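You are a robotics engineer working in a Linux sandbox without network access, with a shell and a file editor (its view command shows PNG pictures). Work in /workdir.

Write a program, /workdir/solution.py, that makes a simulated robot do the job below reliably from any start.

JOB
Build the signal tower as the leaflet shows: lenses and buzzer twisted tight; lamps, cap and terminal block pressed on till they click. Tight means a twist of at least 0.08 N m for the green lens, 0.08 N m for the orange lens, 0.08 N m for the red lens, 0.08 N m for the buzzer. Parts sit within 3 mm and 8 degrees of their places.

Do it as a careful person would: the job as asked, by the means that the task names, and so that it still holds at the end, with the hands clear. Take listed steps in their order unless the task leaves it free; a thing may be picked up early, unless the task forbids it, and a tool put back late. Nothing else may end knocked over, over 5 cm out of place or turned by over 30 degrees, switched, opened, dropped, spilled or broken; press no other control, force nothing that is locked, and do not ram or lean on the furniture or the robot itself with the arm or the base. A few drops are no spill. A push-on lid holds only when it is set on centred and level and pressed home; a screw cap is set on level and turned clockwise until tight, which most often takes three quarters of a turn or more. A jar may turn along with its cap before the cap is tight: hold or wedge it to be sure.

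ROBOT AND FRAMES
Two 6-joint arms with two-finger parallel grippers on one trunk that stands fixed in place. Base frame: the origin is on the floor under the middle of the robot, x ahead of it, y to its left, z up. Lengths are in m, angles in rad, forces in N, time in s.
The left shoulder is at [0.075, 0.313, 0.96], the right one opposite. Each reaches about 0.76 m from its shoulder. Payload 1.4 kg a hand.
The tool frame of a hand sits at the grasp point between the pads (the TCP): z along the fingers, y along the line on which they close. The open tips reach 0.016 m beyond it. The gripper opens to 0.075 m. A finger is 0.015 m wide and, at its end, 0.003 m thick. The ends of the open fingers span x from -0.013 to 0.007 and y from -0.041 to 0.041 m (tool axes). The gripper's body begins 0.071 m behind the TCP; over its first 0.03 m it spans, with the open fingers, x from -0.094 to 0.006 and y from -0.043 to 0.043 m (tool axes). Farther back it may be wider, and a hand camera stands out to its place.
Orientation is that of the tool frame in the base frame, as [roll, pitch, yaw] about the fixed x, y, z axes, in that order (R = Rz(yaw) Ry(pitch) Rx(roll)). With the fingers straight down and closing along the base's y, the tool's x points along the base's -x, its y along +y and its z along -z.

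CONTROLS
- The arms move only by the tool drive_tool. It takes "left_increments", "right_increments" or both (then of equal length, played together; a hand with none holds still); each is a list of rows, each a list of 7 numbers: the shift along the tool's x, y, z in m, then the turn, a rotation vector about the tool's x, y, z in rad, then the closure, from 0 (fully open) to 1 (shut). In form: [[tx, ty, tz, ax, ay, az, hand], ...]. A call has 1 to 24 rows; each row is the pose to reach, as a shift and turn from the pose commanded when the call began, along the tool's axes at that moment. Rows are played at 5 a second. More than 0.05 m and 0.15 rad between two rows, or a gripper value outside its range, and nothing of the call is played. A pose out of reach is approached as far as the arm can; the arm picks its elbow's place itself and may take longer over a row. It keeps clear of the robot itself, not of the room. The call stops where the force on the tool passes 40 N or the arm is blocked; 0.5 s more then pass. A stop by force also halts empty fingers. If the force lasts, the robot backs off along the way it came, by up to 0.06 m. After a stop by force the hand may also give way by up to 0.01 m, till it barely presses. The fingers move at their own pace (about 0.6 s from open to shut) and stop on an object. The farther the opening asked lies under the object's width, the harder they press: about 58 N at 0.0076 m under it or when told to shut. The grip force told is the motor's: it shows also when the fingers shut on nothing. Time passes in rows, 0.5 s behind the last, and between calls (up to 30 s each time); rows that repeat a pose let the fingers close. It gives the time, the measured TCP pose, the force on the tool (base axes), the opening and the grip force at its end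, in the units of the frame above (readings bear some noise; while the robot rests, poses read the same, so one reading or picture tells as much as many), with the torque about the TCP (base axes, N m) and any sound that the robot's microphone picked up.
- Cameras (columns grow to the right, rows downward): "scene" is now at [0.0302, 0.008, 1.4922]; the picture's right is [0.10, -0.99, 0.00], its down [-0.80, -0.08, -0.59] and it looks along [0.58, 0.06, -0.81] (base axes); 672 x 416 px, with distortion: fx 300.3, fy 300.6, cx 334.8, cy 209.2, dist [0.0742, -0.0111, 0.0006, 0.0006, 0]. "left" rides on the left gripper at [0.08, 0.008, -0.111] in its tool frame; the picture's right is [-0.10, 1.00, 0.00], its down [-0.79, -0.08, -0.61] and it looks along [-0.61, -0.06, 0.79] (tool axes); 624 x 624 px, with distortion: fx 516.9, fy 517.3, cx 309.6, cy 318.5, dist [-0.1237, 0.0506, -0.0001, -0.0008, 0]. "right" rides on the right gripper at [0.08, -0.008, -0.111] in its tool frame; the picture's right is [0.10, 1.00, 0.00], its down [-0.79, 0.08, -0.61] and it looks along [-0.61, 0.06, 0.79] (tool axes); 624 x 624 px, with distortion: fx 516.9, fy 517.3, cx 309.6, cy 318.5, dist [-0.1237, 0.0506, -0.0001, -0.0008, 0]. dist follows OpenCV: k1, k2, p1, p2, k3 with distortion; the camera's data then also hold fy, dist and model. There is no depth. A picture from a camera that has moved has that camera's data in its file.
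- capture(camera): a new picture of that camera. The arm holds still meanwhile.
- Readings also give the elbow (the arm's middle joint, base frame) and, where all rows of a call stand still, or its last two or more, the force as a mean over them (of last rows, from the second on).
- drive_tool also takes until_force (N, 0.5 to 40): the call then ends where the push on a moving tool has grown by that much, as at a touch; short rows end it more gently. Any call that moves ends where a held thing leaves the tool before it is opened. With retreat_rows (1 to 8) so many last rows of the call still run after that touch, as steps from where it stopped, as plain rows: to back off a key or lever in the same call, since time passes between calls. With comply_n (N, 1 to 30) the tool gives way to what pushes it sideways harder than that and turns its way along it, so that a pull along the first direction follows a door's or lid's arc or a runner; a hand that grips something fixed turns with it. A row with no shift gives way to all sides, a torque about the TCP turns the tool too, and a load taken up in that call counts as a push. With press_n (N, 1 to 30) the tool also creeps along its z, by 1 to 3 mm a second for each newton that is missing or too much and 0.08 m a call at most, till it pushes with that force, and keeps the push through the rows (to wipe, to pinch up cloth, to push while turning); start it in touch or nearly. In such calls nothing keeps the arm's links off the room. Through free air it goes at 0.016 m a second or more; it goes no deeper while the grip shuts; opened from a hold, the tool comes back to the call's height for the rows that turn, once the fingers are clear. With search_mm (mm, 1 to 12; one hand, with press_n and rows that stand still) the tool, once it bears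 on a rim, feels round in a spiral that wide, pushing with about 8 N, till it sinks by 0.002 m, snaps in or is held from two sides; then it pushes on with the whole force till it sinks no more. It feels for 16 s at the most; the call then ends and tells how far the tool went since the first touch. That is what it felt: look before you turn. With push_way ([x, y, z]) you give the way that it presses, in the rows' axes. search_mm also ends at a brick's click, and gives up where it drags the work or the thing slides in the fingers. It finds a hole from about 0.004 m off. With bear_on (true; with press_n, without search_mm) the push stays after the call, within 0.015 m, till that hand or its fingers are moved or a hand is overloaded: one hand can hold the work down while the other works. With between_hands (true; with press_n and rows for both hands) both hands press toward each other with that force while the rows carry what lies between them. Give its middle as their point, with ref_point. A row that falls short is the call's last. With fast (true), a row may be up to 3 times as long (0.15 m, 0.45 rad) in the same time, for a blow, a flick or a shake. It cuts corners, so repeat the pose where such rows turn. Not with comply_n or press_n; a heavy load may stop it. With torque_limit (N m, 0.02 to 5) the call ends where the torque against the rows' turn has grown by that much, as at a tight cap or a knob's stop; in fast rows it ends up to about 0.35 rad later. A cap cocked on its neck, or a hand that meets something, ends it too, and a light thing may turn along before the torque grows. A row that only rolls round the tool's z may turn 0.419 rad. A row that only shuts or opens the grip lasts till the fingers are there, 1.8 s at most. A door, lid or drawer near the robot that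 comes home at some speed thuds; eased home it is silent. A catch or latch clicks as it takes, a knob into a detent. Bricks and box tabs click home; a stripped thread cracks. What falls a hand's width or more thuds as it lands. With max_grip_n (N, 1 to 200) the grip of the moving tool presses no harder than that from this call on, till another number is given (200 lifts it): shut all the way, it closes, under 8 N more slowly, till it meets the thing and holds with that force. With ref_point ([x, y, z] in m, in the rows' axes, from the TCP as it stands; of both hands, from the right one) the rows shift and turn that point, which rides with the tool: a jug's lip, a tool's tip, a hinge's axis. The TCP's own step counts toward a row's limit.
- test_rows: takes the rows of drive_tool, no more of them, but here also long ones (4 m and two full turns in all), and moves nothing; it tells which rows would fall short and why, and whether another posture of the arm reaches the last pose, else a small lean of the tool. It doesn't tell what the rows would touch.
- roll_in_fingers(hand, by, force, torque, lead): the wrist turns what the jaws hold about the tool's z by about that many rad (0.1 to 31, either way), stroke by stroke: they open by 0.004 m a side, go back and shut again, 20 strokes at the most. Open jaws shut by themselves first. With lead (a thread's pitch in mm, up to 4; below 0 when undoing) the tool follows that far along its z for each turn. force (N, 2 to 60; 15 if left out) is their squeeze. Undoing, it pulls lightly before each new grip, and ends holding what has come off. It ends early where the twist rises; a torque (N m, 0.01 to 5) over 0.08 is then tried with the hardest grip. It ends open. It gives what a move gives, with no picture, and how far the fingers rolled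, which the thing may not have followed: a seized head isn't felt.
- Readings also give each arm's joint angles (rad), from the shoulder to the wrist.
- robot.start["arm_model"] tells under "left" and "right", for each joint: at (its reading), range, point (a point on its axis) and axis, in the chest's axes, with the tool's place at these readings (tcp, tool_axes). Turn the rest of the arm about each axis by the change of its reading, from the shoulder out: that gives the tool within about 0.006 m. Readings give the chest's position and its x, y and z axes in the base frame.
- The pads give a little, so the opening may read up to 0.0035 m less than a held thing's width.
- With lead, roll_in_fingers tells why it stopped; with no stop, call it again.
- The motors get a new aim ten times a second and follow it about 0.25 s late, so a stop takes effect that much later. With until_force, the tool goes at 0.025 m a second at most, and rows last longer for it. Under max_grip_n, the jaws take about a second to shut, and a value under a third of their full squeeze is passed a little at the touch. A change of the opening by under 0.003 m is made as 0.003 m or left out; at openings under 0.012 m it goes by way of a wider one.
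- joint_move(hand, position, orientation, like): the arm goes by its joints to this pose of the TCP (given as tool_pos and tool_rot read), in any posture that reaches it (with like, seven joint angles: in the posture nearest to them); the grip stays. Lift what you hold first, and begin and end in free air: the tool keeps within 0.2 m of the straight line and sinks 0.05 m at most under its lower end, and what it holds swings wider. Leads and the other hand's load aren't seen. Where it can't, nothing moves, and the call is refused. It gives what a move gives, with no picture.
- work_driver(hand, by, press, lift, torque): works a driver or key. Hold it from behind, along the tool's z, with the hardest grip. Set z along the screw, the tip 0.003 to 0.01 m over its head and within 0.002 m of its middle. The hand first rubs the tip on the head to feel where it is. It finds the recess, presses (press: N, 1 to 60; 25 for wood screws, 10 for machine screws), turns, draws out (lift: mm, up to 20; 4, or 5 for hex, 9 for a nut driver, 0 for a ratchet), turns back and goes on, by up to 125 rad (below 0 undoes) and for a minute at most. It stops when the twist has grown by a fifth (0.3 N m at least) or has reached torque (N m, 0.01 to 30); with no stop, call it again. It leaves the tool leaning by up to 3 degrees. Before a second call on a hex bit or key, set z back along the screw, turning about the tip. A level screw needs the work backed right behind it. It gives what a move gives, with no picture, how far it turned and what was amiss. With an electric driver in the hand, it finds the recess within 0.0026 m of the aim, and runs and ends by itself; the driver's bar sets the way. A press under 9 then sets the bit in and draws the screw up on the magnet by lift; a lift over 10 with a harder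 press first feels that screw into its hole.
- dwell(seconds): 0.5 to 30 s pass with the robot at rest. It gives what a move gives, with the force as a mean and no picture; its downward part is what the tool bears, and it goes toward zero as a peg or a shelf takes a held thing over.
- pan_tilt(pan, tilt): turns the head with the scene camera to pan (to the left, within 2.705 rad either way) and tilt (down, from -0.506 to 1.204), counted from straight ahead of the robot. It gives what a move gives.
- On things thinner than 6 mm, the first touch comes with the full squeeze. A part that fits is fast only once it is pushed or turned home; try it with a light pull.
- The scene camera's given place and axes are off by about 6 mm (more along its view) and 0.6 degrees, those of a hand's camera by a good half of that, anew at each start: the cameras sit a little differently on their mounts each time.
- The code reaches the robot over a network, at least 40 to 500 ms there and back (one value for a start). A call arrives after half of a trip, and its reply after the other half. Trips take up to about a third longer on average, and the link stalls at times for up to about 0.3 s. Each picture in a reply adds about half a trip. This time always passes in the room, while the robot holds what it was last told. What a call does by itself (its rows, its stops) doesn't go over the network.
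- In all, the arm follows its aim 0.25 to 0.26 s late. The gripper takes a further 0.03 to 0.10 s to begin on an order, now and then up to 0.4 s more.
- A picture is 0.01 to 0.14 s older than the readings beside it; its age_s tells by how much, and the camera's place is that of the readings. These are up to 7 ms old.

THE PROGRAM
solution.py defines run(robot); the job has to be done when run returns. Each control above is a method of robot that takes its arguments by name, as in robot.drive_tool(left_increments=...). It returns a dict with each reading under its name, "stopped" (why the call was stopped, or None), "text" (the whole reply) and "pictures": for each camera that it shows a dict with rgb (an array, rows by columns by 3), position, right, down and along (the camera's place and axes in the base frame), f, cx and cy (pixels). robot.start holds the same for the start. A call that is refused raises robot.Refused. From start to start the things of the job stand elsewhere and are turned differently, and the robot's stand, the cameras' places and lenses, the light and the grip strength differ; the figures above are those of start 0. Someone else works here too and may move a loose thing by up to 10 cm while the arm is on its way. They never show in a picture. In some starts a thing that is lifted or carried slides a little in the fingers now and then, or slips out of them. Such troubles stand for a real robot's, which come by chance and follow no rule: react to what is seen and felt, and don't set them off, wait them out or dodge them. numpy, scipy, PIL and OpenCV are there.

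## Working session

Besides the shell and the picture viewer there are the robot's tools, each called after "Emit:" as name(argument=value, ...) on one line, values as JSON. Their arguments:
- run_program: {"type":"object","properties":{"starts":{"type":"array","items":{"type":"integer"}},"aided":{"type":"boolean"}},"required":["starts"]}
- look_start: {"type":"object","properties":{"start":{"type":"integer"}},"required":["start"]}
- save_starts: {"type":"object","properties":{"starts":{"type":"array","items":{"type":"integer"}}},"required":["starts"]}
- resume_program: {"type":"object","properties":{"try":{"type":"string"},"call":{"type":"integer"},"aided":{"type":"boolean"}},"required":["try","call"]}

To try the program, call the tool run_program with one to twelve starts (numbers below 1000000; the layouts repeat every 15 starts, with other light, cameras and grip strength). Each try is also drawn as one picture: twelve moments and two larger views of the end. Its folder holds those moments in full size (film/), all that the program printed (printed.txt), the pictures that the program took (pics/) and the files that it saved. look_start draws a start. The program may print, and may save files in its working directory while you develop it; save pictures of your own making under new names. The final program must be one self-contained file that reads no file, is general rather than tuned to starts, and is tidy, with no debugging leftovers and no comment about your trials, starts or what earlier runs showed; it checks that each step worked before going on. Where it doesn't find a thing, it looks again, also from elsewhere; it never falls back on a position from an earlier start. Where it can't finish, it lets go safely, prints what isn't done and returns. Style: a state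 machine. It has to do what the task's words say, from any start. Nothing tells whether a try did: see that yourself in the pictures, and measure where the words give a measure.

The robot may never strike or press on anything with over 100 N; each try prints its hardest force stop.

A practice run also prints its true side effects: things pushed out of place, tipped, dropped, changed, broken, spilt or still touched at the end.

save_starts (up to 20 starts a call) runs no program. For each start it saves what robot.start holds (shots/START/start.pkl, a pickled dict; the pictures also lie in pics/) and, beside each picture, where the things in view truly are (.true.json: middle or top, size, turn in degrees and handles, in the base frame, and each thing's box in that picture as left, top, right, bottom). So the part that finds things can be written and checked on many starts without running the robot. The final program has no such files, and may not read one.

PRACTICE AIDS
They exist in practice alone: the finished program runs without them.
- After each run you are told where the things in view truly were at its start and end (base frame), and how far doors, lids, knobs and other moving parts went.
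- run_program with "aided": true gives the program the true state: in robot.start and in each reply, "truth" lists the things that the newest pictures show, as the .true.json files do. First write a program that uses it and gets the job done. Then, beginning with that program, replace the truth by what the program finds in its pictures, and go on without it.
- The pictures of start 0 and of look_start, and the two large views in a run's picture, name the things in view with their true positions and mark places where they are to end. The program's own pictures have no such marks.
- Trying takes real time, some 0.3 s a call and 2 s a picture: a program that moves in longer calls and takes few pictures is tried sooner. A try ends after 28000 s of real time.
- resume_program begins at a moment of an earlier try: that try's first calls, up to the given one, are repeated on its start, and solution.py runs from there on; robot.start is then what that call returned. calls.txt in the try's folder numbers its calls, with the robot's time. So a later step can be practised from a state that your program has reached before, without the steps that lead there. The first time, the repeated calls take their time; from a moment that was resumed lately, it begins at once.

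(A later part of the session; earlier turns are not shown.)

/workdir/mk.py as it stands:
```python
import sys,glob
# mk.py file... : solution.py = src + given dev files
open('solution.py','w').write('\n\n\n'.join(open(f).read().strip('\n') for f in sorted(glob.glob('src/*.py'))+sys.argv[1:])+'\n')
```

```bash
cd /workdir && cat src/g_build.py
```

```text
# ---------------------------------------------------------------- the job

class Builder:
    """The state machine: each state is a method that returns the next one."""
    STROKE = 0.4        # how far the hand swings to either side in a twist
    THREAD = 3.7        # how far a part is turned at the least
    TIGHT = 0.18        # the twist, in N m, that counts as tight with the joints' friction in it
    ATTEMPTS = 7        # at seating one part
    PATIENCE = 8        # setbacks allowed in one step
    GAZES = ((0.1, 1.0), (0.1, 0.94), (0.22, 1.06), (-0.02, 1.06))      # the head's pan and tilt

    def __init__(self, robot):
        self.robot = robot
        self.arms = [Arm(robot, "left"), Arm(robot, "right")]
        self.untaught = list(self.arms)
        self.steps = leaflet()
        self.done = 0                           # how many steps are finished
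        self.setbacks = 0                       # in the present step
        self.tries = 0                          # at seating the present part
        self.foot = upright(UP * FOOT.top)      # pose of the top of its post
        self.stand = None                       # where the foot was first seen
        self.waiting = {}                       # kind -> likely poses, best first
        self.misses = []                        # (name, position) where a thing was sought in vain
        self.part = None                        # pose of the present part where it waits
        self.plan = None
        self.held = None                        # the part's pose in the tool's frame
        self.taken = None                       # that pose when the fingers shut
        self.seated = False                     # whether the part has been set on its seat
        self.loose = None                       # its pose, if it was let go there short of home
        self.turned = 0.0                       # how far it has been twisted there
        self.fast = False                       # whether it has clicked or is tight

    def run(self):
        state = self.start
        while state:
            try:
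                state = state()
            except (Setback, self.robot.Refused) as reason:
                print(f"{self.step.kind.name}: {reason}")
                self.setbacks += 1
                state = (self.recover if self.setbacks < self.PATIENCE else
                         self.give_up if self.setbacks < self.PATIENCE + 3 else None)
        missing = [step.kind.name for step in self.steps[self.done:]]
        print("Not done: " + ", ".join(missing) if missing else "The tower is built.")

    @property
    def step(self):
        return self.steps[min(self.done, len(self.steps) - 1)]

    @property
    def arm(self):
        return self.plan.arm

    def needed(self, kind):
        return sum(step.kind is kind for step in self.steps[self.done:])

    # -- the tower so far

    def tower(self, count=None):
        """The shape of the tower after so many steps, and the pose of its top."""
        parts = [(FOOT, FOOT.top)] + [(s.kind, s.top) for s in self.steps[1:self.done if count is None else count]]
        top = max(height for _, height in parts)
        shape = sum((kind.shape.shifted(UP * (height - top)) for kind, height in parts), Shape())
        return shape, upright([*self.foot[:2, 3], top], yaw_of(self.foot))

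    def home(self):
        """The pose where the present part belongs."""
        seat = self.foot @ pose(HEADER_AT) if self.step.kind is TERMINAL else self.foot
        return upright([*seat[:2, 3], self.step.top], yaw_of(self.foot))

    def see_tower(self, arm, view, shift=0.004, tilt=0.03):
        shape, guess = self.tower()
        fit = locate(view, shape, guess, shift, tilt)
        if fit.support < 0.55:
            self.misses.append((FOOT.name, self.foot[:3, 3].copy()))
            raise Setback("the tower isn't where it was")
        if self.step.kind is TERMINAL and self.held is not None:
            turns = [fit.place @ upright((0, 0, 0), angle) for angle in np.arange(-5, 6) * 1.5 * shift]
            fit = max((refine(view, shape + PLATE, place, place, [0.002] * 3 + [0.02] * 3) for place in turns),
                      key=lambda fit: fit.score)
        place = arm.learn(fit.place, guess[2, 3])
        self.foot = upright([*place[:2, 3], FOOT.top], yaw_of(place))

    def spot_tower(self, survey):
        shape, top = self.tower()
        shown = next((s for s in reversed(self.steps[1:self.done]) if s.kind is not JOINT), None)
        height = top[2, 3]
        spots = ((*FOOT.spots[1][:2], (height - FOOT.top) / MM + 30), shown.kind.spots[0]) if shown else FOOT.spots
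        near = survey.distance_to(self.foot[:3, 3]) < (np.inf if self.stand is None else 0.15)
        found = survey.spot(replace(FOOT, shape=shape, top=height, spots=spots), near, on_board=False)
        if not found:
            raise Setback("the foot isn't to be seen")
        self.foot[:2, 3] = found[0][1][:2, 3]
        if self.stand is None:
            self.stand = self.foot[:3, 3].copy()
        if self.done == 0:
            away = survey.distance_to(self.foot[:3, 3])
            for _, header in survey.spot(SOCKET, (away > 0.045) & (away < 0.08), on_board=False)[:1]:
                bearing = np.arctan2(*(header - self.foot)[1::-1, 3]) - np.arctan2(*HEADER_AT[1::-1])
                self.foot = upright(self.foot[:3, 3], bearing)

    # -- keeping clear

    def obstacles(self):
        """The other waiting parts, and the tower, each as a list of (top's middle, radius)."""
        parts = [(place[:3, 3], kind.width / 2) for kind, places in self.waiting.items()
                 for place in places[:self.needed(kind)] if place is not self.part]
        top = self.tower()[1][:3, 3]
        return parts, [(top, 0.0235), (top - UP * 0.011, 0.028)]

    def safe_height(self):
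        return max(self.tower(self.done + self.seated)[1][2, 3], 0.803) + (0.045 if self.held is None else 0.06)

    def go_over(self, arm, goal):
        """Takes the hand to the goal over all that stands."""
        for other in self.arms:
            if other is not arm:
                self.withdraw(other)
        arm.travel(*(nudged(place, UP * max(self.safe_height() - place[2, 3], 0)) for place in (arm.tool, goal)), goal)

    def withdraw(self, arm):
        if not arm.parked:
            arm.travel(nudged(arm.tool, UP * max(self.safe_height() - arm.tool[2, 3], 0.005)))
            arm.park()

    # -- planning a step

    def can_put(self, arm, tool, margins):
        step, (parts, tower) = self.step, self.obstacles()
        opening = step.width_for(tool, self.home()) + step.release
        return (carry(tool, FINGERTIP)[2] > SOCKET.top + 0.0015
                and hand_is_clear(tool, opening, parts if step.kind.round else parts + tower, margins[1])
                and arm.reaches_over(tool, step.clears + 0.015, margins[0]))

    def can_take(self, arm, tool, margins):
        step, (parts, tower) = self.step, self.obstacles()
        return (hand_is_clear(tool, step.width_for(tool, self.part) + 0.024, parts + tower, margins[1])
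                and arm.reaches_over(tool, step.tips + 0.01, margins[0]))

    def plans(self, arm, margins, known_yaw):
        """The arm's ways of holding the part that work both where it is and at its home, with their costs."""
        step, part, home = self.step, self.part, self.home()
        from_part, from_home = arm.chain.bearing(part[:3, 3]), arm.chain.bearing(home[:3, 3])
        groups = [(from_part + SWINGS, from_home + SWINGS, 0.0)]
        if known_yaw and step.kind is TERMINAL:
            groups = [(headings(part, [side], from_part), headings(home, [side], from_home), penalty)
                      for side, penalty in ((np.pi / 2, 0.0), (0, 0.15))]
        elif known_yaw:
            groups = [(headings(part, (np.pi / 2, 0, 0.3, -0.3, 0.6, -0.6), from_part), from_home + SWINGS, 0.0)]
        for takes, puts, penalty in groups:
            for pitch in PITCHES:
                put = first(h for h in puts if self.can_put(arm, step.grasp(home, h, pitch), margins))
                take = None if put is None else first(
                    h for h in takes if self.can_take(arm, step.grasp(part, h, pitch), margins))
                if take is not None:
                    swing = abs(take - from_part) + abs(put - from_home) + abs(from_part)
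                    yield pitch + penalty + 0.2 * swing, Plan(arm, pitch, take, put)
                    break

    def make_plan(self, known_yaw):
        for margins in MARGINS:
            plans = [plan for arm in self.arms for plan in self.plans(arm, margins, known_yaw)]
            if plans:
                return min(plans, key=lambda item: item[0])[1]
        raise Setback("no arm reaches both it and its place")

    def all_in_reach(self):
        """Whether, for each part that is left, one arm reaches both it and its place."""
        def reaches(arm, step, top):
            tool = step.grasp(pose(top), arm.chain.bearing(top), PITCHES[-1])
            return arm.reaches_over(tool, step.clears + 0.015, 0.015)

        return all(any(reaches(arm, step, place[:3, 3]) and reaches(arm, step, np.r_[self.foot[:2, 3], step.top])
                       for arm in self.arms)
                   for step in self.steps[self.done:] for place in self.waiting[step.kind][:self.needed(step.kind)])

    def find_put(self):
        """Chooses the heading at the tower for the part as it is held; tells whether there is one."""
        bearing = self.arm.chain.bearing(self.home()[:3, 3])
        choices = bearing + SWINGS if self.step.kind.round else self.plan.put + np.array([0, np.pi])
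        for margins, self.plan.put in itertools.product((*MARGINS, (-0.004, -0.002)), choices):
            if self.can_put(self.arm, self.tool_for(0), margins):
                return True
        return False

    def part_grasp(self):
        return self.step.grasp(self.part, self.plan.take, self.plan.pitch)

    def tool_for(self, height):
        """The tool's pose that holds the part upright at this height over its home."""
        home = self.home()
        goal = nudged(home, UP * height) @ inverse(self.held)
        swing = wrap(self.plan.put - heading_of(goal))
        return swung(goal, home[:3, 3], swing if self.step.kind.round else np.pi * round(swing / np.pi))

    def height(self):
        """How far the held part is above its home."""
        return (self.arm.tool @ self.held)[2, 3] - self.step.top

    # -- seeing the part

    def see_part(self, view, shift, tilt, spin=0.0):
        kind, arm = self.step.kind, self.arm
        fit = locate(view.only(kind.colour), kind.shape, self.part, shift, tilt, spin)
        doubt = 8 * max(arm.height_doubt(arm.tool) - 0.0015, 0) + 0.004 * max(self.setbacks - 1, 0)
        level = kind.level_near(fit.place[2, 3], doubt)
        if fit.support < 0.55 or abs(fit.place[2, 3] - level) > 0.01 + doubt:
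            raise Setback("it isn't where it was")
        self.part[:] = fit.place
        if tilt_between(fit.place[:3, 2], UP) < 0.08 or kind.width < 0.05:
            place = arm.learn(fit.place, level, 0.01 if kind.width > 0.05 else 0.03)
            self.part[:] = upright(place[:3, 3], yaw_of(place))
        view.covers.append((kind.shape, fit.place))
        return fit.place

    def see_held(self, view):
        kind, tool = self.step.kind, self.arm.tool
        shape, part = kind.shape + TONGUE if kind is TERMINAL else kind.shape, view.only(kind.colour)
        best = Fit(None, 0.0, 0.45, 0)
        for shift, tilt in ((0.003, 0.04), (0.016, 0.3)):      # it may have slid in the fingers
            fit = locate(part, shape, tool @ self.held, shift, tilt, 0.0 if kind.round else 0.04)
            centred = abs(carry(inverse(tool), fit.place[:3, 3])[1]) < 0.003
            if centred and fit.support > best.support and fit.merit > 1.15 * best.merit:
                best = fit
        self.held = self.taken if best.place is None else inverse(tool) @ best.place
        if best.place is None and (self.setbacks < 2 or not self.holds()):
            raise Setback("it doesn't show in the fingers")
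        view.covers.append((shape, tool @ self.held))

    # -- states

    def start(self):
        for arm in self.arms:
            arm.park()
            arm.set_opening(arm.WIDEST)
        return self.survey

    def survey(self):
        """Finds the tower and the parts that wait, from the head."""
        pan, tilt = self.GAZES[self.setbacks % len(self.GAZES)]
        self.robot.pan_tilt(pan=pan, tilt=tilt)
        survey = Survey(self.robot.capture(camera="scene")["pictures"]["scene"], self.misses)
        self.spot_tower(survey)
        if self.held is not None:
            return self.bring
        survey.rule_out(*self.tower())
        survey.rule_out(HEADER + BLOCK.shifted(UP * 0.018), self.foot @ pose(HEADER_AT))
        free = ramp(survey.distance_to(self.foot[:3, 3]), 0.04, 0.1)
        self.waiting = {}
        for kind in (*LENSES.values(), *LAMPS.values(), TERMINAL, LID, SOUNDER, JOINT):
            if self.needed(kind):
                self.waiting[kind] = [place for _, place in survey.spot(kind, free)]
                for place in self.waiting[kind][:self.needed(kind)]:
                    survey.rule_out(kind.shape, place)
                    free *= survey.distance_to(place[:3, 3]) > 0.03
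        return self.calibrate if self.untaught else self.choose

    def calibrate(self):
        """Each arm looks at the foot from several sides, and so learns its own errors."""
        arm = self.untaught[0]
        arm.expect(self.foot[:3, 3], 0.008 if arm is self.arms[0] else 0.003)
        bearing = arm.chain.bearing(self.foot[:3, 3])
        mounted = False
        for swing, rise, shift, tilt in ((0, 0.055, 0.04, 0.17), (0.45, 0.025, 0.03, 0.12),
                                         (-0.45, 0.025, 0.03, 0.12), (0, 0.02, 0.015, 0.06)):
            arm.travel(backed(grasp_pose(self.foot[:3, 3], 0, bearing + swing, 0.5), rise, 0.8 * rise))
            mounted = mounted or arm.find_fingers()
            self.see_tower(arm, arm.look(), shift, tilt)
        self.withdraw(self.untaught.pop(0))
        return self.calibrate if self.untaught else self.choose

    def draw_back(self):
        """Draws a foot that has been moved out of reach back to where it stood."""
        posts = [*itertools.chain(*self.obstacles()), (carry(self.foot, HEADER_AT + UP * 0.018), 0.019)]
        rise = self.tower()[1][2, 3] - FOOT.top + 0.05

        def hold(top):
            return grasp_pose(top, 0.026, arm.chain.bearing(self.foot[:3, 3]) + swing, pitch)

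        for pitch, swing, arm in itertools.product(PITCHES, SWINGS, self.arms):
            if hand_is_clear(hold(self.foot[:3, 3]), 0.072, posts, 0.002) and all(
                    arm.reaches_over(hold(top), rise, 0.02) for top in (self.foot[:3, 3], self.stand)):
                break
        else:
            self.stand = self.foot[:3, 3].copy()
            return self.choose
        arm.expect(self.foot[:3, 3], 0.01)
        arm.set_opening(arm.WIDEST)
        for spare, shift in ((0.02, 0.03), (0.0, 0.006)):
            self.go_over(arm, backed(hold(self.foot[:3, 3]), rise + spare, 0.015 + spare))
            self.see_tower(arm, arm.look(), shift, 0.06)
        arm.travel(backed(hold(self.foot[:3, 3]), rise - 0.015))
        arm.settle(hold(self.foot[:3, 3]), 1.5 * MM, 2 * MM)
        arm.grip(40)
        if not arm.drag(hold(self.stand), FOOT.width):
            raise Setback("the foot doesn't come along")
        self.foot[:3, 3] = self.stand
        return self.recover

    def choose(self):
        """Chooses the part, the arm and the way of holding it for the present step."""
        if np.linalg.norm(self.stand - self.foot[:3, 3]) > 0.03 and not self.all_in_reach():
            return self.draw_back
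        kind = self.step.kind
        places = sorted(self.waiting[kind][:self.needed(kind)],
                        key=lambda place: np.linalg.norm((place - self.foot)[:2, 3]))
        if not places:
            raise Setback("it isn't to be seen")
        for self.part in places[:-1]:
            with suppress(Setback):
                self.plan = self.make_plan(known_yaw=False)
                return self.approach
        self.part = places[-1]
        self.plan = self.make_plan(known_yaw=False)
        return self.approach

    def approach(self):
        """Finds the part with the hand's camera, if need be from farther off and from another side."""
        step, arm, spot = self.step, self.arm, self.part[:3, 3].copy()
        arm.expect(spot, 0.01)
        self.misses.append((step.kind.name, spot))
        spare = step.tips + 3 * arm.height_doubt(self.part_grasp())
        for swing, rise, shift, tilt in ((0.0, 0.027, 0.035, 0.08), (0.25, 0.052, 0.045, 0.25)):
            self.go_over(arm, swung(backed(self.part_grasp(), spare + rise, 0.008 + rise), spot, swing))
            view = arm.look()
            with suppress(Setback):
                place = self.see_part(view, shift, tilt, 0.0 if step.kind.round else np.pi / 2)
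                break
        else:
            raise Setback("it isn't where it was")
        self.misses.pop()
        if step.kind is JOINT:
            rails = locate(view, RAILS, place, 0.004, 0.02, np.pi / 2)
            self.part[:] = self.part @ upright((0, 0, 0), yaw_of(rails.place) - yaw_of(self.part))
        if step.kind in (JOINT, TERMINAL) or np.linalg.norm(self.part[:3, 3] - spot) > 0.015:
            self.plan = self.make_plan(known_yaw=step.kind in (JOINT, TERMINAL))
            self.arm.expect(self.part[:3, 3], 0.003)
            self.go_over(self.arm, backed(self.part_grasp(), step.tips + 0.02, 0.02))
            self.see_part(self.arm.look(), 0.015, 0.05, 0.0 if step.kind.round else 0.1)
        return self.take

    def take(self):
        """Grips the part and lifts it."""
        step, arm = self.step, self.arm
        arm.set_opening(step.width_for(self.part_grasp(), self.part) + 0.024)
        arm.travel(backed(self.part_grasp(), step.tips + 0.006))
        self.see_part(arm.look(), 0.005, 0.03, 0.0 if step.kind.round else 0.05)
        arm.settle(self.part_grasp(), 1.0 * MM, 1.0 * MM)
        self.take_hold(self.part)
        arm.move(backed(arm.tool, 0.025), pace=0.5)
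        return self.bring

    def take_hold(self, place):
        self.arm.grip(self.step.grip)
        self.held = self.taken = inverse(self.arm.tool) @ place
        if not self.holds():
            raise Setback("the fingers didn't shut on it")

    def holds(self):
        """Whether the fingers stand as far apart as the part is wide."""
        return abs(self.arm.opening + 0.001 - self.step.width_for(np.eye(4), self.held)) < 0.003

    def bring(self):
        """Carries the part over its place."""
        step, arm = self.step, self.arm
        if not self.find_put():
            return self.put_back
        self.go_over(arm, self.tool_for(step.clears + 0.018))
        arm.expect(self.foot[:3, 3], 0.004)
        view = arm.look()
        self.see_held(view)
        self.see_tower(arm, view, 0.02, 0.05)
        if not self.find_put():
            return self.put_back
        arm.settle(self.tool_for(step.clears + 0.006), 1.5 * MM, 3 * MM)
        return self.line_up

    def line_up(self):
        """Holds the part just over its seat, till the picture shows them in line."""
        step, arm = self.step, self.arm
        for _ in range(5):
            arm.settle(self.tool_for(step.meets + 0.003))
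            view = arm.look()
            self.see_held(view)
            self.see_tower(arm, view)
            miss = difference(self.tool_for(step.meets) @ self.held, arm.tool @ self.held)
            if np.hypot(*miss[:2]) < 0.8 * MM and np.linalg.norm(miss[3:]) < 0.025:
                break
        return self.seat

    def seat(self):
        """Lowers the part into its seat and feels whether it goes in."""
        step, arm = self.step, self.arm
        self.seated = True
        arm.move(self.tool_for(step.meets - 0.004), pace=0.3, least=5)
        arm.move(self.tool_for(self.height() - 0.002), force=-3 * UP, least=4)
        if self.height() > step.meets - 0.003 and not self.feel_for_seat():
            return self.back_off
        if step.way == "press":
            return self.press
        if self.height() > step.meets - 0.002:
            return self.back_off
        return self.twist if step.way == "twist" else self.release

    def feel_for_seat(self):
        """Slides the part to the middle, and if need be to either side; tells whether it may be in."""
        arm, middle = self.arm, self.tool_for(self.height())
        floor = middle[2, 3] - 1.3 * MM
        if np.linalg.norm((middle - arm.tool)[:2, 3]) > 1.2 * MM:
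            arm.slide(middle, floor)
        if self.step.kind.round and self.tries < 2:
            return True
        way = turn(UP * (self.plan.put + (0, 0, np.pi / 2, 0.5, -0.5)[self.tries % 5]))[:, 0]
        slid = [arm.slide(nudged(middle, way * reach), floor) for reach in (-0.007, 0.006)]
        return not all(slid) or arm.tool[2, 3] < floor

    def press(self):
        self.fast = self.arm.push(self.tool_for(0.002), min(19 + 5 * self.tries, 32))
        return self.release if self.fast else self.back_off

    def back_off(self):
        """Pulls lightly on a part that didn't seem to go in."""
        step, arm = self.step, self.arm
        arm.relax()
        arm.move(self.tool_for(step.meets + 0.008), pace=0.5, least=5)
        view = arm.look()
        self.see_held(view)
        self.see_tower(arm, view)
        if step.way != "lay" and self.height() < 0.003:
            self.fast = step.way == "press"
            return self.release if self.fast else self.twist
        self.seated, self.turned = False, 0.0
        return self.try_again(self.bring)

    def try_again(self, state):
        self.tries, self.fast = self.tries + 1, False
        print(f"{self.step.kind.name}: it isn't home")
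        return state if self.tries < self.ATTEMPTS else self.give_up

    def twist(self):
        """Turns the part clockwise, stroke by stroke, with a grip so light that it slides once it is tight."""
        arm, home = self.arm, self.home()
        centre, middle = home[:3, 3], self.step.grasp(home, self.plan.put, self.plan.pitch)
        widest = next((angle for angle in self.STROKE * np.array([1, 0.75, 0.5]) if all(
            arm.can_reach(swung(middle, centre, end), 0.5) for end in (angle, -angle))), 0.3 * self.STROKE)
        self.held = inverse(middle) @ home
        stroke, grip, firm = 0.0, 8, 0
        while self.turned < 4 * np.pi:
            running = self.turned + 2 * widest < self.THREAD - 0.2
            before, stroke = stroke, widest if running else min(widest, 0.17)
            arm.set_opening(0.072)
            arm.move(*(swung(middle, centre, angle) for angle in np.linspace(-before, stroke, 7)))
            if np.linalg.norm(difference(swung(middle, centre, stroke), arm.tool)[:2]) > 0.003:
                arm.settle(swung(middle, centre, stroke), 2 * MM, 4 * MM, tries=2)
            arm.grip(grip if running else grip + 2)
            arm.move(*(swung(middle, centre, angle) for angle in np.linspace(stroke, -stroke, 7)),
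                     force=-3 * UP * running, pace=0.7, least=7)
            self.turned += 2 * stroke
            firm = firm + 1 if arm.twist > self.TIGHT else 0
            arm.relax()
            if self.turned > self.THREAD and firm >= 2:
                self.fast = True
                return self.release
            if self.turned > self.THREAD and not firm:
                grip = min(grip + 1.5, 15)
        self.turned = 0.0
        raise Setback("it doesn't get tight")

    def release(self):
        self.let_go()
        return self.check

    def let_go(self):
        arm = self.arm
        arm.relax()
        arm.set_opening(arm.opening + self.step.release)
        self.held = None
        arm.move(backed(arm.tool, self.step.tips + 0.004), backed(arm.tool, self.step.tips + 0.015, 0.015), pace=0.5)

    def check(self):
        """Looks whether the part sits where it belongs."""
        step, view, home = self.step, self.arm.look(), self.home()
        if step.kind is JOINT:
            shape, top = self.tower(self.done + 1)
            offset = locate(view, shape, top, 0.006, 0.04).place @ inverse(top)
            view.covers.append((self.tower()[0], offset @ self.tower()[1]))
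            home = offset @ home
            fit = refine(view, RING, home, home, [0.001] * 3 + [0.02] * 3)
        else:
            if step.kind is TERMINAL:
                view.covers.append((POST, self.foot))
            spin = 0.0 if step.kind.round else 0.05
            fit = locate(view.only(step.kind.colour), step.kind.shape, home, 0.008, 0.05, spin)
        miss = difference(fit.place, home)
        doubt = 0.003 if step.kind.round else 0.006      # the block is too small to judge its distance well
        sits = fit.support > 0.6 and abs(miss[2]) < doubt and np.hypot(*miss[3:5]) < 0.1
        if sits and (self.fast or step.way == "lay"):
            self.waiting[step.kind] = [place for place in self.waiting[step.kind] if place is not self.part]
            self.done += 1
            self.setbacks, self.tries, self.turned, self.seated, self.fast, self.misses = 0, 0, 0.0, False, False, []
            return self.choose if self.done < len(self.steps) else self.finish
        if not sits:
            fit = locate(view.only(step.kind.colour), step.kind.shape, nudged(home, UP * 0.005), 0.012, 0.35)
        if fit.support < 0.5:
            self.seated, self.fast, self.turned = False, False, 0.0
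            raise Setback("it has come off the tower")
        self.loose = fit.place
        hangs = step.kind is JOINT and np.linalg.norm((fit.place - home)[:2, 3]) < 0.006
        return self.try_again(self.tamp if hangs else self.regrip)

    def tamp(self):
        """Pushes down a ring that hangs on the neck, with a fingertip at either side."""
        arm, touch = self.arm, grasp_pose(self.home()[:3, 3], 0, self.plan.put, self.plan.pitch)
        arm.set_opening(0.051)
        arm.settle(backed(touch, 0.018))
        arm.move(touch, force=-2 * UP, pace=0.3, least=8)
        self.let_go()
        return self.check

    def regrip(self):
        """Takes hold again of a part that lies on its seat but isn't home."""
        step, arm = self.step, self.arm
        place = upright(self.loose[:3, 3], yaw_of(self.home()))
        grasp = step.grasp(place, self.plan.put, self.plan.pitch)
        arm.set_opening(step.width_for(grasp, place) + step.release)
        arm.settle(backed(grasp, step.tips + 0.004))
        arm.settle(grasp, 1.0 * MM, 1.5 * MM, tries=2)
        self.take_hold(place)
        return self.twist if step.way == "twist" and self.height() < 0.0035 else self.back_off

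    def finish(self):
        for arm in self.arms:
            if arm.closure == 1:
                arm.relax()
                arm.set_opening(arm.WIDEST)
            self.withdraw(arm)

    def put_back(self):
        """Sets the held part down where it was taken."""
        self.set_down()
        raise Setback("its place is out of reach as it is held")

    def set_down(self):
        arm = self.arm
        goal = self.part @ inverse(self.held)
        swing = wrap(self.plan.take - heading_of(goal))
        goal = swung(goal, self.part[:3, 3], swing if self.step.kind.round else 0.0)
        if not arm.can_reach(goal, 0.35):
            goal = arm.eased(goal)
        self.go_over(arm, backed(goal, 0.02))
        arm.settle(backed(goal, 0.011))
        arm.move(goal, force=-2 * UP, pace=0.3, least=5)
        self.seated = False
        self.let_go()

    def recover(self):
        """Sorts out where the part is after a setback, and looks anew."""
        if self.held is not None and not self.holds():
            self.held = None
            self.arm.set_opening(Arm.WIDEST)
        if self.seated:
            return self.release if self.held is None or self.fast else self.back_off
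        if self.held is None:
            self.finish()
        else:
            self.go_over(self.arm, self.arm.aside(self.safe_height()))
        return self.survey

    def give_up(self):
        if self.held is not None and self.seated:
            self.let_go()
        elif self.held is not None:
            self.set_down()
        return self.finish


def run(robot):
    Builder(robot).run()
```

```bash
cd /workdir && cat src/a_head.py src/f_steps.py devrun.py lg.sh; python3 mk.py devrun.py && python3 -c "import solution"
```

```text
"""Builds the signal tower of the leaflet with two arms, guided by the hand cameras."""
import copy
import itertools
from contextlib import suppress
from dataclasses import dataclass, field, replace

import cv2
import numpy as np
from numpy.lib.stride_tricks import sliding_window_view
from scipy.spatial import ConvexHull
from scipy.spatial.transform import Rotation

MM = 0.001
UP = np.array([0.0, 0.0, 1.0])


# ---------------------------------------------------------------- poses (4 x 4 matrices)

def pose(position=(0, 0, 0), axes=None):
    matrix = np.eye(4)
    matrix[:3, 3] = position
    if axes is not None:
        matrix[:3, :3] = axes
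    return matrix


def turn(vector):
    vector = np.asarray(vector, float)
    return cv2.Rodrigues(vector)[0] if vector.ndim == 1 else Rotation.from_rotvec(vector).as_matrix()


def turn_vector(axes):
    return cv2.Rodrigues(np.ascontiguousarray(axes))[0].ravel()


def inverse(matrix):
    return pose(-matrix[:3, :3].T @ matrix[:3, 3], matrix[:3, :3].T)


def carry(matrix, points):
    return np.asarray(points) @ matrix[:3, :3].T + matrix[:3, 3]


def nudged(matrix, shift=(0, 0, 0), rotation=(0, 0, 0)):
    """The pose shifted and turned about its own origin, both along the outer axes."""
    return pose(matrix[:3, 3] + shift, turn(rotation) @ matrix[:3, :3])


def difference(goal, start):
    """The shift and turn, as six numbers, that nudge start to goal."""
    return np.r_[goal[:3, 3] - start[:3, 3], turn_vector(goal[:3, :3] @ start[:3, :3].T)]


def unit(vector):
    return vector / (np.linalg.norm(vector, axis=-1, keepdims=True) + 1e-12)


def wrap(angle, period=2 * np.pi):
    return (angle + period / 2) % period - period / 2


def tilt_between(a, b):
    return float(np.arccos(np.clip(a @ b, -1, 1)))


def yaw_of(matrix):
    return float(np.arctan2(matrix[1, 0], matrix[0, 0]))


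def upright(position, yaw=0.0):
    return pose(position, turn(UP * yaw))


def tool_axes(heading, pitch):
    """Fingers down, leaning toward the heading by pitch, and closing level across it."""
    return turn(UP * heading) @ turn([0, -pitch, 0]) @ np.diag([-1.0, 1.0, -1.0])



# ---------------------------------------------------------------- the leaflet

@dataclass(frozen=True)
class Step:
    kind: Kind
    way: str           # "lay", "press" or "twist"
    top: float         # height of the part's top when it is home
    tips: float        # how far under its top the fingertips take it
    meets: float       # how far above home it enters its seat
    clears: float      # how far above home it passes over all else

    @property
    def grip(self):
        """How hard the fingers hold it."""
        return 55 if self.kind is TERMINAL else 15 if self.kind is JOINT else 30

    @property
    def release(self):
        """How much wider the fingers open to let it go."""
        return 0.02 if self.kind.round else 0.009

    def grasp(self, place, heading, pitch):
        """The tool's pose that takes the part at this place, with the fingertips just off the floor at the lowest."""
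        top = place[:3, 3]
        floor = next((z for z in FLOORS if z < top[2] - 0.002), FLOORS[-1])
        tool = grasp_pose(top, min(self.tips, max(top[2] - floor - 0.0007, 0.004)), heading, pitch)
        return backed(tool, 0.0, 0.0048 - 0.007 * pitch) if self.kind is JOINT else tool      # between its rails

    def width_for(self, tool, place):
        """How wide the part at this place is between the fingers of this tool."""
        return self.kind.width if self.kind.round or abs(tool[:3, 1] @ place[:3, 0]) > 0.7 else 0.014


def leaflet():
    steps = [Step(TERMINAL, "press", SOCKET.top + 0.018, 0.012, 0.008, 0.037)]
    neck = FOOT.top
    for colour in COLOURS:
        steps += [Step(JOINT, "lay", neck - 0.006, 0.010, 0.011, 0.011),
                  Step(LAMPS[colour], "press", neck + 0.037, 0.028, 0.009, 0.009),
                  Step(LENSES[colour], "twist", neck + 0.037, 0.034, 0.006, 0.043)]
        neck += 0.037
    return steps + [Step(JOINT, "lay", neck - 0.006, 0.010, 0.011, 0.011),
                    Step(SOUNDER, "twist", neck + 0.026, 0.026, 0.006, 0.006),
                    Step(LID, "press", neck + 0.034, 0.011, 0.006, 0.006)]


PITCHES = np.arange(0.35, 0.9, 0.05)      # how far the fingers may lean outward
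SWINGS = np.array([0, 0.25, -0.25, 0.5, -0.5])      # headings to try, from the arm's bearing
MARGINS = ((0.025, 0.004), (0.008, 0.004), (0.006, 0.001))      # spare reach and clearance, best first
FINGERTIP = np.array([6.0, 0.0, 16.6]) * MM
# Balls round the camera and the gripper's body, as (x, y, z, radius) in the tool's frame.
BODY = np.array([(86, 0, -119, 23), (45, 0, -125, 20), (-20, 25, -85, 30), (-20, -25, -85, 30),
                 (-70, 25, -90, 30), (-70, -25, -90, 30), (-44, 0, -140, 42), (-44, 0, -210, 48)]) * MM


def grasp_pose(top, tips, heading, pitch):
    """The tool's pose that takes a part, given the middle of its top."""
    axes = tool_axes(heading, pitch)
    return pose(top - UP * tips - axes @ FINGERTIP - turn(UP * heading)[:, 0] * 0.002, axes)


def first(choices):
    return next(choices, None)


def heading_of(tool):
    return float(np.arctan2(-tool[0, 1], tool[1, 1]))


def headings(place, angles, bearing):
    """The headings at these angles to a thing, from either end, nearest to the bearing first."""
    swings = [wrap(yaw_of(place) + angle - bearing, np.pi) for angle in angles]
    return [bearing + swing for swing in sorted(swings, key=abs)]


def backed(tool, rise, back=0.0):
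    """The tool's pose raised, and drawn back against its heading."""
    return nudged(tool, UP * rise - turn(UP * heading_of(tool))[:, 0] * back)


def swung(tool, centre, angle):
    """The tool's pose turned about the upright through a point."""
    return upright(centre, angle) @ pose(-centre) @ tool


def hand_is_clear(tool, opening, posts, gap):
    """Whether the hand stays off the boards and off things given as (top's middle, radius)."""
    finger = np.linspace(FINGER_SOLID, FINGER_SOLID[:, None], 8).reshape(-1, 3) + [0, opening / 2, 0]
    centres = carry(tool, np.vstack([BODY[:, :3], finger, finger * [1, -1, 1]]))
    radii = np.r_[BODY[:, 3], np.zeros(2 * len(finger))] + gap
    return bool((centres[:, 2] - radii > BOARD_TOP)[:len(BODY)].all()) and all(
        (np.hypot(np.maximum(np.linalg.norm(centres[:, :2] - top[:2], axis=1) - radius, 0),
                  np.maximum(centres[:, 2] - top[2], 0)) > radii).all() for top, radius in posts)


@dataclass
class Plan:
    arm: Arm
    pitch: float
    take: float        # headings, where the part is taken and where it is put
    put: float


# ================= dev only
import pickle, time, traceback, os
LOGF=open('dev.txt','w'); FITS=[]; CNT=dict(pic=0,call=0); B=None
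def fmt(x):
    if isinstance(x,np.ndarray) and x.shape==(6,): return '[%.1f %.1f %.1f|%.1f %.1f %.1f]'%(*(x[:3]*1e3),*np.degrees(x[3:]))
    if isinstance(x,np.ndarray): return '['+' '.join('%.1f'%v for v in x.ravel()*1e3)+']'
    if isinstance(x,float): return '%.3g'%x
    return str(x)
def note(*a): print(*map(fmt,a),file=LOGF,flush=True)
def keep(view,shape,guess,f,args,who,t):
    FITS.append(dict(n=len(FITS),pic=CNT['pic'],who=who,cam=view.place,side=CNT.get('side'),shape=vars(shape),covers=[(vars(s),p.copy()) for s,p in view.covers],guess=guess.copy(),place=f.place,args=args,support=f.support,score=f.score,step=B.done))
    note('  fit',len(FITS)-1,who,difference(f.place,guess),'sup %.2f sc %.2f n %d %.1fs'%(f.support,f.score,f.count,time.process_time()-t)); return f
_locate=locate
def locate(view,shape,guess,shift,tilt,spin=0.0,**k):
    t=time.process_time(); return keep(view,shape,guess,_locate(view,shape,guess,shift,tilt,spin,**k),(shift,tilt,spin),traceback.extract_stack(limit=2)[0].name,t)
_refine=refine
def refine(view,shape,place,guess,*a,**k):
    t=time.process_time(); f=_refine(view,shape,place,guess,*a,**k); who=traceback.extract_stack(limit=2)[0].name
    return keep(view,shape,guess,f,None,who,t) if who in('check',) else f
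SKIP=('stops so far','left_','right_','chest','head','time','left joints','right joints')
class Wrap:
    def __init__(s,r): s.r=r; s.start=r.start; s.Refused=r.Refused; s.last=None
    def __getattr__(s,name):
        def call(**k):
            CNT['call']+=1; r=getattr(s.r,name)(**k)
            if name=='capture':
                CNT['pic']+=1; CNT['side']=k['camera']; s.truth=r.get('truth')
                if k['camera']=='scene': note('  scene pic',CNT['pic'])
            else:
                s.last=r; extra=[l[:90] for l in r['text'].split('\n') if not l.startswith(SKIP)]
                if extra: note('  !!',CNT['call'],name,extra,*([] if not B.plan else ['tool',B.arm.tool[:3,3],'w',r[B.arm.side+'_grip_width']]))
            return r
        return call
def wrap_state(name):
    f=getattr(Builder,name)
    def g(self):
        note('##',name,self.done,self.step.kind.name,'call',CNT['call'],'foot',self.foot[:2,3])
        try: r=f(self)
        except Exception as e: note('  XX',name,self.done,self.step.kind.name,repr(e)[:130]); raise
        if name in('choose','approach') and self.plan: note('  plan',self.arm.side,self.plan.pitch,self.plan.take,self.plan.put,'part',self.part[:3,3],yaw_of(self.part))
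        if name in('take','line_up','seat','press','back_off') and self.held is not None: state(self,name)
        return r
    setattr(Builder,name,g)
_settle=Arm.settle
def settle(self,goal,*a,**k):
    c=CNT['call']; _settle(self,goal,*a,**k); note('  settle',CNT['call']-c,difference(self.tool,goal),'trim',self.trim)
Arm.settle=settle
_learn=Arm.learn
def learn(self,place,height,*a):
    e=self.errors[:16].copy(); r=_learn(self,place,height,*a)
    if (e==self.errors[:16]).all(): note('  REJECT',self.side,'dz',(place[2,3]-height)*1e3,'tilt',np.degrees(tilt_between(place[:3,2],UP)))
    return r
Arm.learn=learn
JL=[]
_rows=Arm.play_rows
def play_rows(self,commands,**k):
    a0=self.aim.copy(); m0=self.motors.copy()
    try: _rows(self,commands,**k)
    finally:
        st=[f.name for f in traceback.extract_stack()]
        JL.append(dict(side=self.side,call=CNT['call'],a0=a0,m0=m0,cmd=np.array(commands),m1=self.motors.copy(),st=st[-8:-1],F=B.robot.last[self.side+'_wrist_force'],w=self.opening,g=self.squeeze,step=B.done,held=B.held is not None))
Arm.play_rows=play_rows
_push=Arm.push
def push(self,goal,force):
    r=_push(self,goal,force); state(B,'push %d %s'%(force,r)); return r
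Arm.push=push
_relax=Arm.relax
def relax(self):
    if traceback.extract_stack(limit=2)[0].name=='twist': state(B,'stroke')
    _relax(self)
Arm.relax=relax
def state(b,tag):
    a=b.arm; r=b.robot.last; s=a.side
    d=difference(a.tool@b.held,b.tool_for(0)@b.held)
    note('   ',tag,d,'F',r[s+'_wrist_force'],'Tz',r[s+'_ft_torque'][2],'w',r[s+'_grip_width'],r[s+'_grip_force'])
def run(robot):
    global B
    for n in STATES:
        if hasattr(Builder,n): wrap_state(n)
    b=B=Builder(Wrap(robot))
    try: PREP(b); b.run()
    finally:
        for a in b.arms: note(a.side,'off',np.degrees(a.errors[:6]).round(1).tolist(),'gain',(a.errors[6:12]*100).round(1).tolist(),'play',a.errors[12])
        note('END done',b.done); pickle.dump(FITS,open('fits.pkl','wb')); pickle.dump((JL,{a.side:vars(a.chain) for a in b.arms}),open('joints.pkl','wb'))
STATES='start survey calibrate choose approach take bring line_up seat press back_off put_back tamp regrip twist release check recover give_up draw_back'.split()
def PREP(b): pass

_slide=Arm.slide
def slide(self,goal,floor):
    c=CNT['call']; r=_slide(self,goal,floor); h=turn(UP*B.plan.put); d=difference(self.tool@B.held,B.tool_for(0)@B.held)
    note('    slide',r,CNT['call']-c,h.T@d[:3]); return r
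Arm.slide=slide

_take_hold=Builder.take_hold
def take_hold(self,place):
    try: _take_hold(self,place)
    finally:
        h=turn(UP*heading_of(self.arm.tool)); tip=carry(self.arm.tool,FINGERTIP)
        note('   hold w',self.arm.opening*1e3,'tip-part (heading frame)',h.T@(tip-place[:3,3]),'pitch',self.plan.pitch,'take-yaw',np.degrees(wrap(heading_of(self.arm.tool)-yaw_of(place),np.pi)))
Builder.take_hold=take_hold
#!/bin/bash
# lg.sh run [extra exclude]
grep -v "\['stops so far: [0-9]*'\]" runs/$1*/dev.txt | grep -v "^  settle\|^  plan${2:+\\|$2}" | cut -c1-170
```

```bash
cd /workdir && cat src/e_arm.py
```

```text
class Setback(Exception):
    """A step didn't go as it should."""


class Arm:
    """One arm with its camera. Poses are true ones: the arm learns how far its readings are off."""
    STIFFNESS = np.array([80.0, 80.0, 80.0, 10.0, 10.0, 10.0])      # of the joints, N m per rad
    WIDEST = 0.075
    TRUNK = 0.3               # how far the camera keeps from the robot's middle
    ROW = (0.048, 0.145)      # the longest shift and turn of one row
    # What is learnt: each joint's offset and gain, the first joint's play, the shift of the
    # arm's base, and where the thing in view is.
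    OFFSETS, GAINS, PLAY, BASE, MARK = slice(0, 6), slice(6, 12), 12, slice(13, 16), slice(16, 18)
    SPREAD = np.array([0.012, 0.018, 0.018, 0.06, 0.04, 0.045] + [0.008] * 6 + [0.001] + [0.004] * 3 + [1, 1])
    WANDER = np.array([0.0] * 3 + [0.001] * 3 + [0.0] * 7 + [0.2 * MM] * 3 + [0, 0])

    def __init__(self, robot, side):
        self.robot, self.side = robot, side
        self.chain = Chain(robot.start, side)
        self.errors = np.zeros(18)
        self.errors[self.PLAY] = 0.002
        # Amid its workspace the tool is read nearly right, whatever the joints' offsets are.
        spread = np.diag(self.SPREAD)
        spread[self.BASE, self.OFFSETS] = -self.chain.frames(Chain.MIDDLE)[1][:3] * self.SPREAD[self.OFFSETS]
        self.doubt = spread @ spread.T
        self.motors = self.chain.rest
        self.slack = 0.0              # where the first joint lies in its play, from -1 to 1
        self.closure = 0.0
        self.heard = ""
        self.parked = False
        self.take_readings(robot.start)
        self.mount = inverse(self.read_pose) @ View(robot.start["pictures"][side]).place
        self.follow()

    # -- what the arm knows

    def take_readings(self, reply):
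        side = self.side
        axes = Rotation.from_euler("xyz", reply[side + "_tool_rot"]).as_matrix()
        self.read_pose = pose(reply[side + "_tool_pos"], axes)
        angles = np.array(reply[side + "_joint angles"])[self.chain.joints]
        motors = self.chain.solve(self.read_pose, angles)
        if motors is None:
            motors = angles
        self.slack = float(np.clip(self.slack - (motors[0] - self.motors[0]) / self.play, -1, 1))
        self.motors = motors
        self.opening = reply[side + "_grip_width"]
        self.squeeze = reply[side + "_grip_force"]
        self.twist = reply[side + "_ft_torque"][2]
        self.heard += "".join(line for line in reply["text"].splitlines() if line.startswith("heard"))

    @property
    def play(self):
        return max(self.errors[self.PLAY], 0.0005)

    def links(self, errors):
        angles = self.motors + errors[self.OFFSETS] + errors[self.GAINS] * (self.motors - Chain.MIDDLE)
        angles[0] += errors[self.PLAY] * self.slack
        return angles

    def motors_for(self, links):
        gains = self.errors[self.GAINS]
        return (links - self.errors[self.OFFSETS] + gains * Chain.MIDDLE) / (1 + gains)

    def tool_by(self, errors):
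        return pose(errors[self.BASE]) @ self.chain.place(self.links(errors))

    @property
    def tool(self):
        return self.tool_by(self.errors)

    def height_doubt(self, tool):
        """By how much the tool's height may be off at about this pose."""
        links = self.chain.solve(self.eased(tool))
        rates = self.chain.frames(links)[1][2]
        row = np.r_[rates, rates * (links - Chain.MIDDLE), 0, UP, 0, 0]
        return float(np.sqrt(row @ self.doubt @ row))

    def expect(self, position, spread):
        """Names the place of the thing that the next sightings are of."""
        self.errors[self.MARK] = position[:2]
        self.doubt[self.MARK, :] = self.doubt[:, self.MARK] = 0
        self.doubt[self.MARK, self.MARK] = np.eye(2) * spread ** 2

    def learn(self, place, height, tilt_noise=0.008):
        """Takes in a sighting of an upright thing of known height; gives its corrected pose."""
        seen = inverse(self.tool) @ place

        def misfit(errors):
            thing = self.tool_by(errors) @ seen
            return np.r_[thing[:2, 3] - errors[self.MARK], thing[2, 3] - height, thing[:2, 2]]

        doubt = self.doubt + np.diag(self.WANDER ** 2)
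        noise = np.diag(np.square([0.7 * MM] * 3 + [tilt_noise] * 2))
        estimate = self.errors
        for _ in range(3):
            miss = misfit(estimate)
            rates = np.array([(misfit(estimate + step) - miss) / 1e-6 for step in np.eye(18) * 1e-6]).T
            surprise = miss + rates @ (self.errors - estimate)
            weight = np.linalg.inv(rates @ doubt @ rates.T + noise)
            gain = doubt @ rates.T @ weight
            estimate = self.errors - gain @ surprise
        if surprise @ weight @ surprise < 40:
            self.errors, self.doubt = estimate, doubt - gain @ rates @ doubt
        else:
            self.doubt += np.diag(np.square(4 * self.WANDER))
            self.expect(place[:3, 3], 0.005)
        return self.tool @ seen

    def look(self):
        tool = self.tool
        view = View(self.robot.capture(camera=self.side)["pictures"][self.side], tool @ self.mount)
        view.covers = [(fingers(self.opening), tool)]
        return view

    def find_fingers(self):
        """Corrects the camera's place on the hand by where the fingers show."""
        view = self.look()
        shape, tool = view.covers.pop()
        fit = locate(view, Shape(lines=shape.lines), tool, 0.013, 0.01, 0.01)
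        if fit.support > 0.7:
            self.mount = inverse(fit.place) @ view.place
        return fit.support > 0.7

    # -- moving

    def follow(self):
        """Takes the measured pose as the commanded one."""
        self.aim, self.aim_pose = self.motors, self.read_pose
        self.course, self.lean = self.links(self.errors)[0], self.slack
        self.trim = np.zeros(3)

    def can_reach(self, goal, elbow=0.55):
        """Whether the joints take the tool there, clear of the trunk and their limits, with the elbow bent this far."""
        links = self.chain.solve(nudged(goal, -self.errors[self.BASE]))
        if links is None or np.linalg.norm((goal @ self.mount)[:2, 3]) < self.TRUNK:
            return False
        motors = self.motors_for(links)
        return bool(min(links[2], motors[2]) > elbow
                    and (np.minimum(motors - self.chain.low, self.chain.high - motors) > 0.06).all())

    def reaches_over(self, tool, rise, margin):
        """Whether it reaches the pose and the way up from it, also if they are nearer or farther by the margin."""
        spare = margin * unit((tool[:3, 3] - self.chain.points[0]) * [1, 1, 0])
        return all(self.can_reach(nudged(tool, shift)) for shift in (spare, spare + UP * rise, -spare))

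    def eased(self, goal):
        """The goal, with the fingers leant as far as it takes to reach it."""
        outward = unit(np.cross(goal[:3, 3] - self.chain.points[0], UP))
        for lean in sorted(0.04 * np.arange(-12, 23), key=abs):
            if self.can_reach(nudged(goal, rotation=outward * lean), 0.65):
                return nudged(goal, rotation=outward * lean)
        raise Setback("a pose is out of reach")

    def command_for(self, goal, force=(0, 0, 0)):
        """The motor angles that put the tool at the goal, or push with the force from there."""
        links = self.chain.solve(nudged(goal, self.trim - self.errors[self.BASE]), self.links(self.errors))
        if links is None:
            raise Setback("a pose is out of reach")
        if abs(links[0] - self.course) > 0.0005:
            self.course, self.lean = links[0], -np.sign(links[0] - self.course)
        motors = self.motors_for(links) + self.chain.frames(links)[1][:3].T @ force / self.STIFFNESS
        motors[0] -= self.play * self.lean
        return np.clip(motors, self.chain.low + 0.01, self.chain.high - 0.01)

    def play_rows(self, commands, **options):
        for first in range(0, len(commands), 24):
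            back = inverse(self.aim_pose)
            places = [self.chain.place(angles) for angles in commands[first:first + 24]]
            rows = [[*carry(back, p[:3, 3]), *turn_vector(back[:3, :3] @ p[:3, :3]), self.closure] for p in places]
            reply = self.robot.drive_tool(**{self.side + "_increments": np.array(rows).tolist()}, **options)
            self.aim, self.aim_pose = commands[first:first + 24][-1], places[-1]
            self.take_readings(reply)
            if reply["stopped"] or "out of reach" in reply["text"]:
                self.follow()
                raise Setback(f"the {self.side} arm stopped: {reply['stopped'] or 'a pose is out of reach'}")

    def glide(self, commands, pace=1.0, least=2):
        """Goes through the motor angles, starting and ending gently."""
        knots = np.array([self.aim, *commands])
        spans = [np.abs(b - a) * [22, 22, 16, 12, 9, 9] for a, b in zip(knots, knots[1:])]
        length = np.cumsum([0.0] + [max(span.max(), span[1:4].sum() / 2, 1e-6) for span in spans])
        for count in itertools.count(max(least, int(np.ceil(1.5 * length[-1] / pace)))):
            share = np.linspace(0, 1, count + 1)
            along = length[-1] * share ** 2 * (3 - 2 * share)
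            path = np.array([np.interp(along, length, column) for column in knots.T]).T
            places = [self.chain.place(angles) for angles in path]
            rows = np.array([difference(b, a) for a, b in zip(places, places[1:])])
            if (np.linalg.norm(rows.reshape(-1, 2, 3), axis=2) < self.ROW).all():
                break
        self.play_rows([*path[1:], path[-1]])

    def move(self, *goals, force=(0, 0, 0), pace=1.0, least=2):
        self.glide([self.command_for(goal, force) for goal in goals], pace, least)

    def travel(self, *goals):
        """A move through free air, on which the fingers may lean otherwise than asked."""
        self.trim, self.parked = np.zeros(3), False
        self.move(*(self.eased(goal) for goal in goals))

    def settle(self, goal, level=0.6 * MM, height=1.2 * MM, tries=5):
        """Moves to the goal and works off what the joints' friction leaves of the way."""
        for _ in range(tries):
            self.move(goal, pace=0.5)
            miss = goal[:3, 3] - self.tool[:3, 3]
            if np.hypot(*miss[:2]) < level and abs(miss[2]) < height:
                break
            self.trim = np.clip(self.trim + 0.8 * miss, -0.012, 0.012)

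    def relax(self):
        """Stops pushing, and stays where it is."""
        self.glide([self.motors])
        self.trim = np.zeros(3)

    def push(self, goal, force):
        """Pushes down from the goal for a moment; tells whether something clicked."""
        self.heard = ""
        forces = np.interp(np.arange(24), [-1, 9, 13, 22], [0, force, force, 0])
        with suppress(Setback):
            self.play_rows([self.command_for(goal, -UP * value) for value in forces])
        return "snap" in self.heard or "click" in self.heard

    def slide(self, goal, floor):
        """Slides toward the goal under a light push, till it is there, held up or sunk to the floor."""
        start, self.trim = pose(self.tool[:3, 3], goal[:3, :3]), np.zeros(3)
        way = unit((goal - start)[:3, 3] * [1, 1, 0])
        for lead in np.arange(0.002, 0.03, 0.002):
            if (goal - self.tool)[:3, 3] @ way < 0.6 * MM:
                return True
            if self.tool[2, 3] < floor or lead - (self.tool - start)[:3, 3] @ way > 0.014:
                break
            self.move(nudged(start, way * lead), force=-3 * UP, least=3)
        return False

    def drag(self, goal, width):
        """Draws a heavy thing of this width along the bench, as hard as it takes; tells whether it got there."""
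        force = 6
        for _ in range(25):
            start, way = self.tool[:3, 3], (goal - self.tool)[:3, 3] * [1, 1, 0]
            if force > 20 or abs(self.opening - width) > 0.005:
                break
            if np.linalg.norm(way) < 0.01:
                return True
            with suppress(Setback):
                self.move(nudged(goal, 0.01 * unit(way) - way), force=force * unit(way) + 4 * UP, pace=0.5, least=4)
            force += 1.5 if (self.tool[:3, 3] - start) @ unit(way) < 0.005 else 0
        return False

    def set_opening(self, opening):
        self.closure = float(np.clip(1 - opening / self.WIDEST, 0, 1))
        self.play_rows([self.motors] * 3)

    def grip(self, force):
        self.closure, self.trim = 1.0, np.zeros(3)
        for _ in range(4):
            before = self.opening
            self.play_rows([self.motors] * 4, max_grip_n=force)
            if self.squeeze > 0.6 * force or abs(self.opening - before) < 0.0005:
                break

    def aside(self, height):
        """A pose out of the head's view of the tower, and out of the other arm's way."""
        heading = 0.5 if self.side == "left" else -0.12
        position = self.chain.points[0] + 0.27 * turn(UP * heading)[:, 0]
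        return pose([*position[:2], height], tool_axes(heading, 0.35))

    def park(self):
        goal = self.aside(1.08)
        reply = self.robot.joint_move(hand=self.side, position=goal[:3, 3].tolist(),
                                      orientation=Rotation.from_matrix(goal[:3, :3]).as_euler("xyz").tolist())
        self.take_readings(reply)
        self.follow()
        self.parked = True
        if not reply["stopped"]:
            self.aim, self.aim_pose = self.chain.solve(goal, self.motors), goal
```

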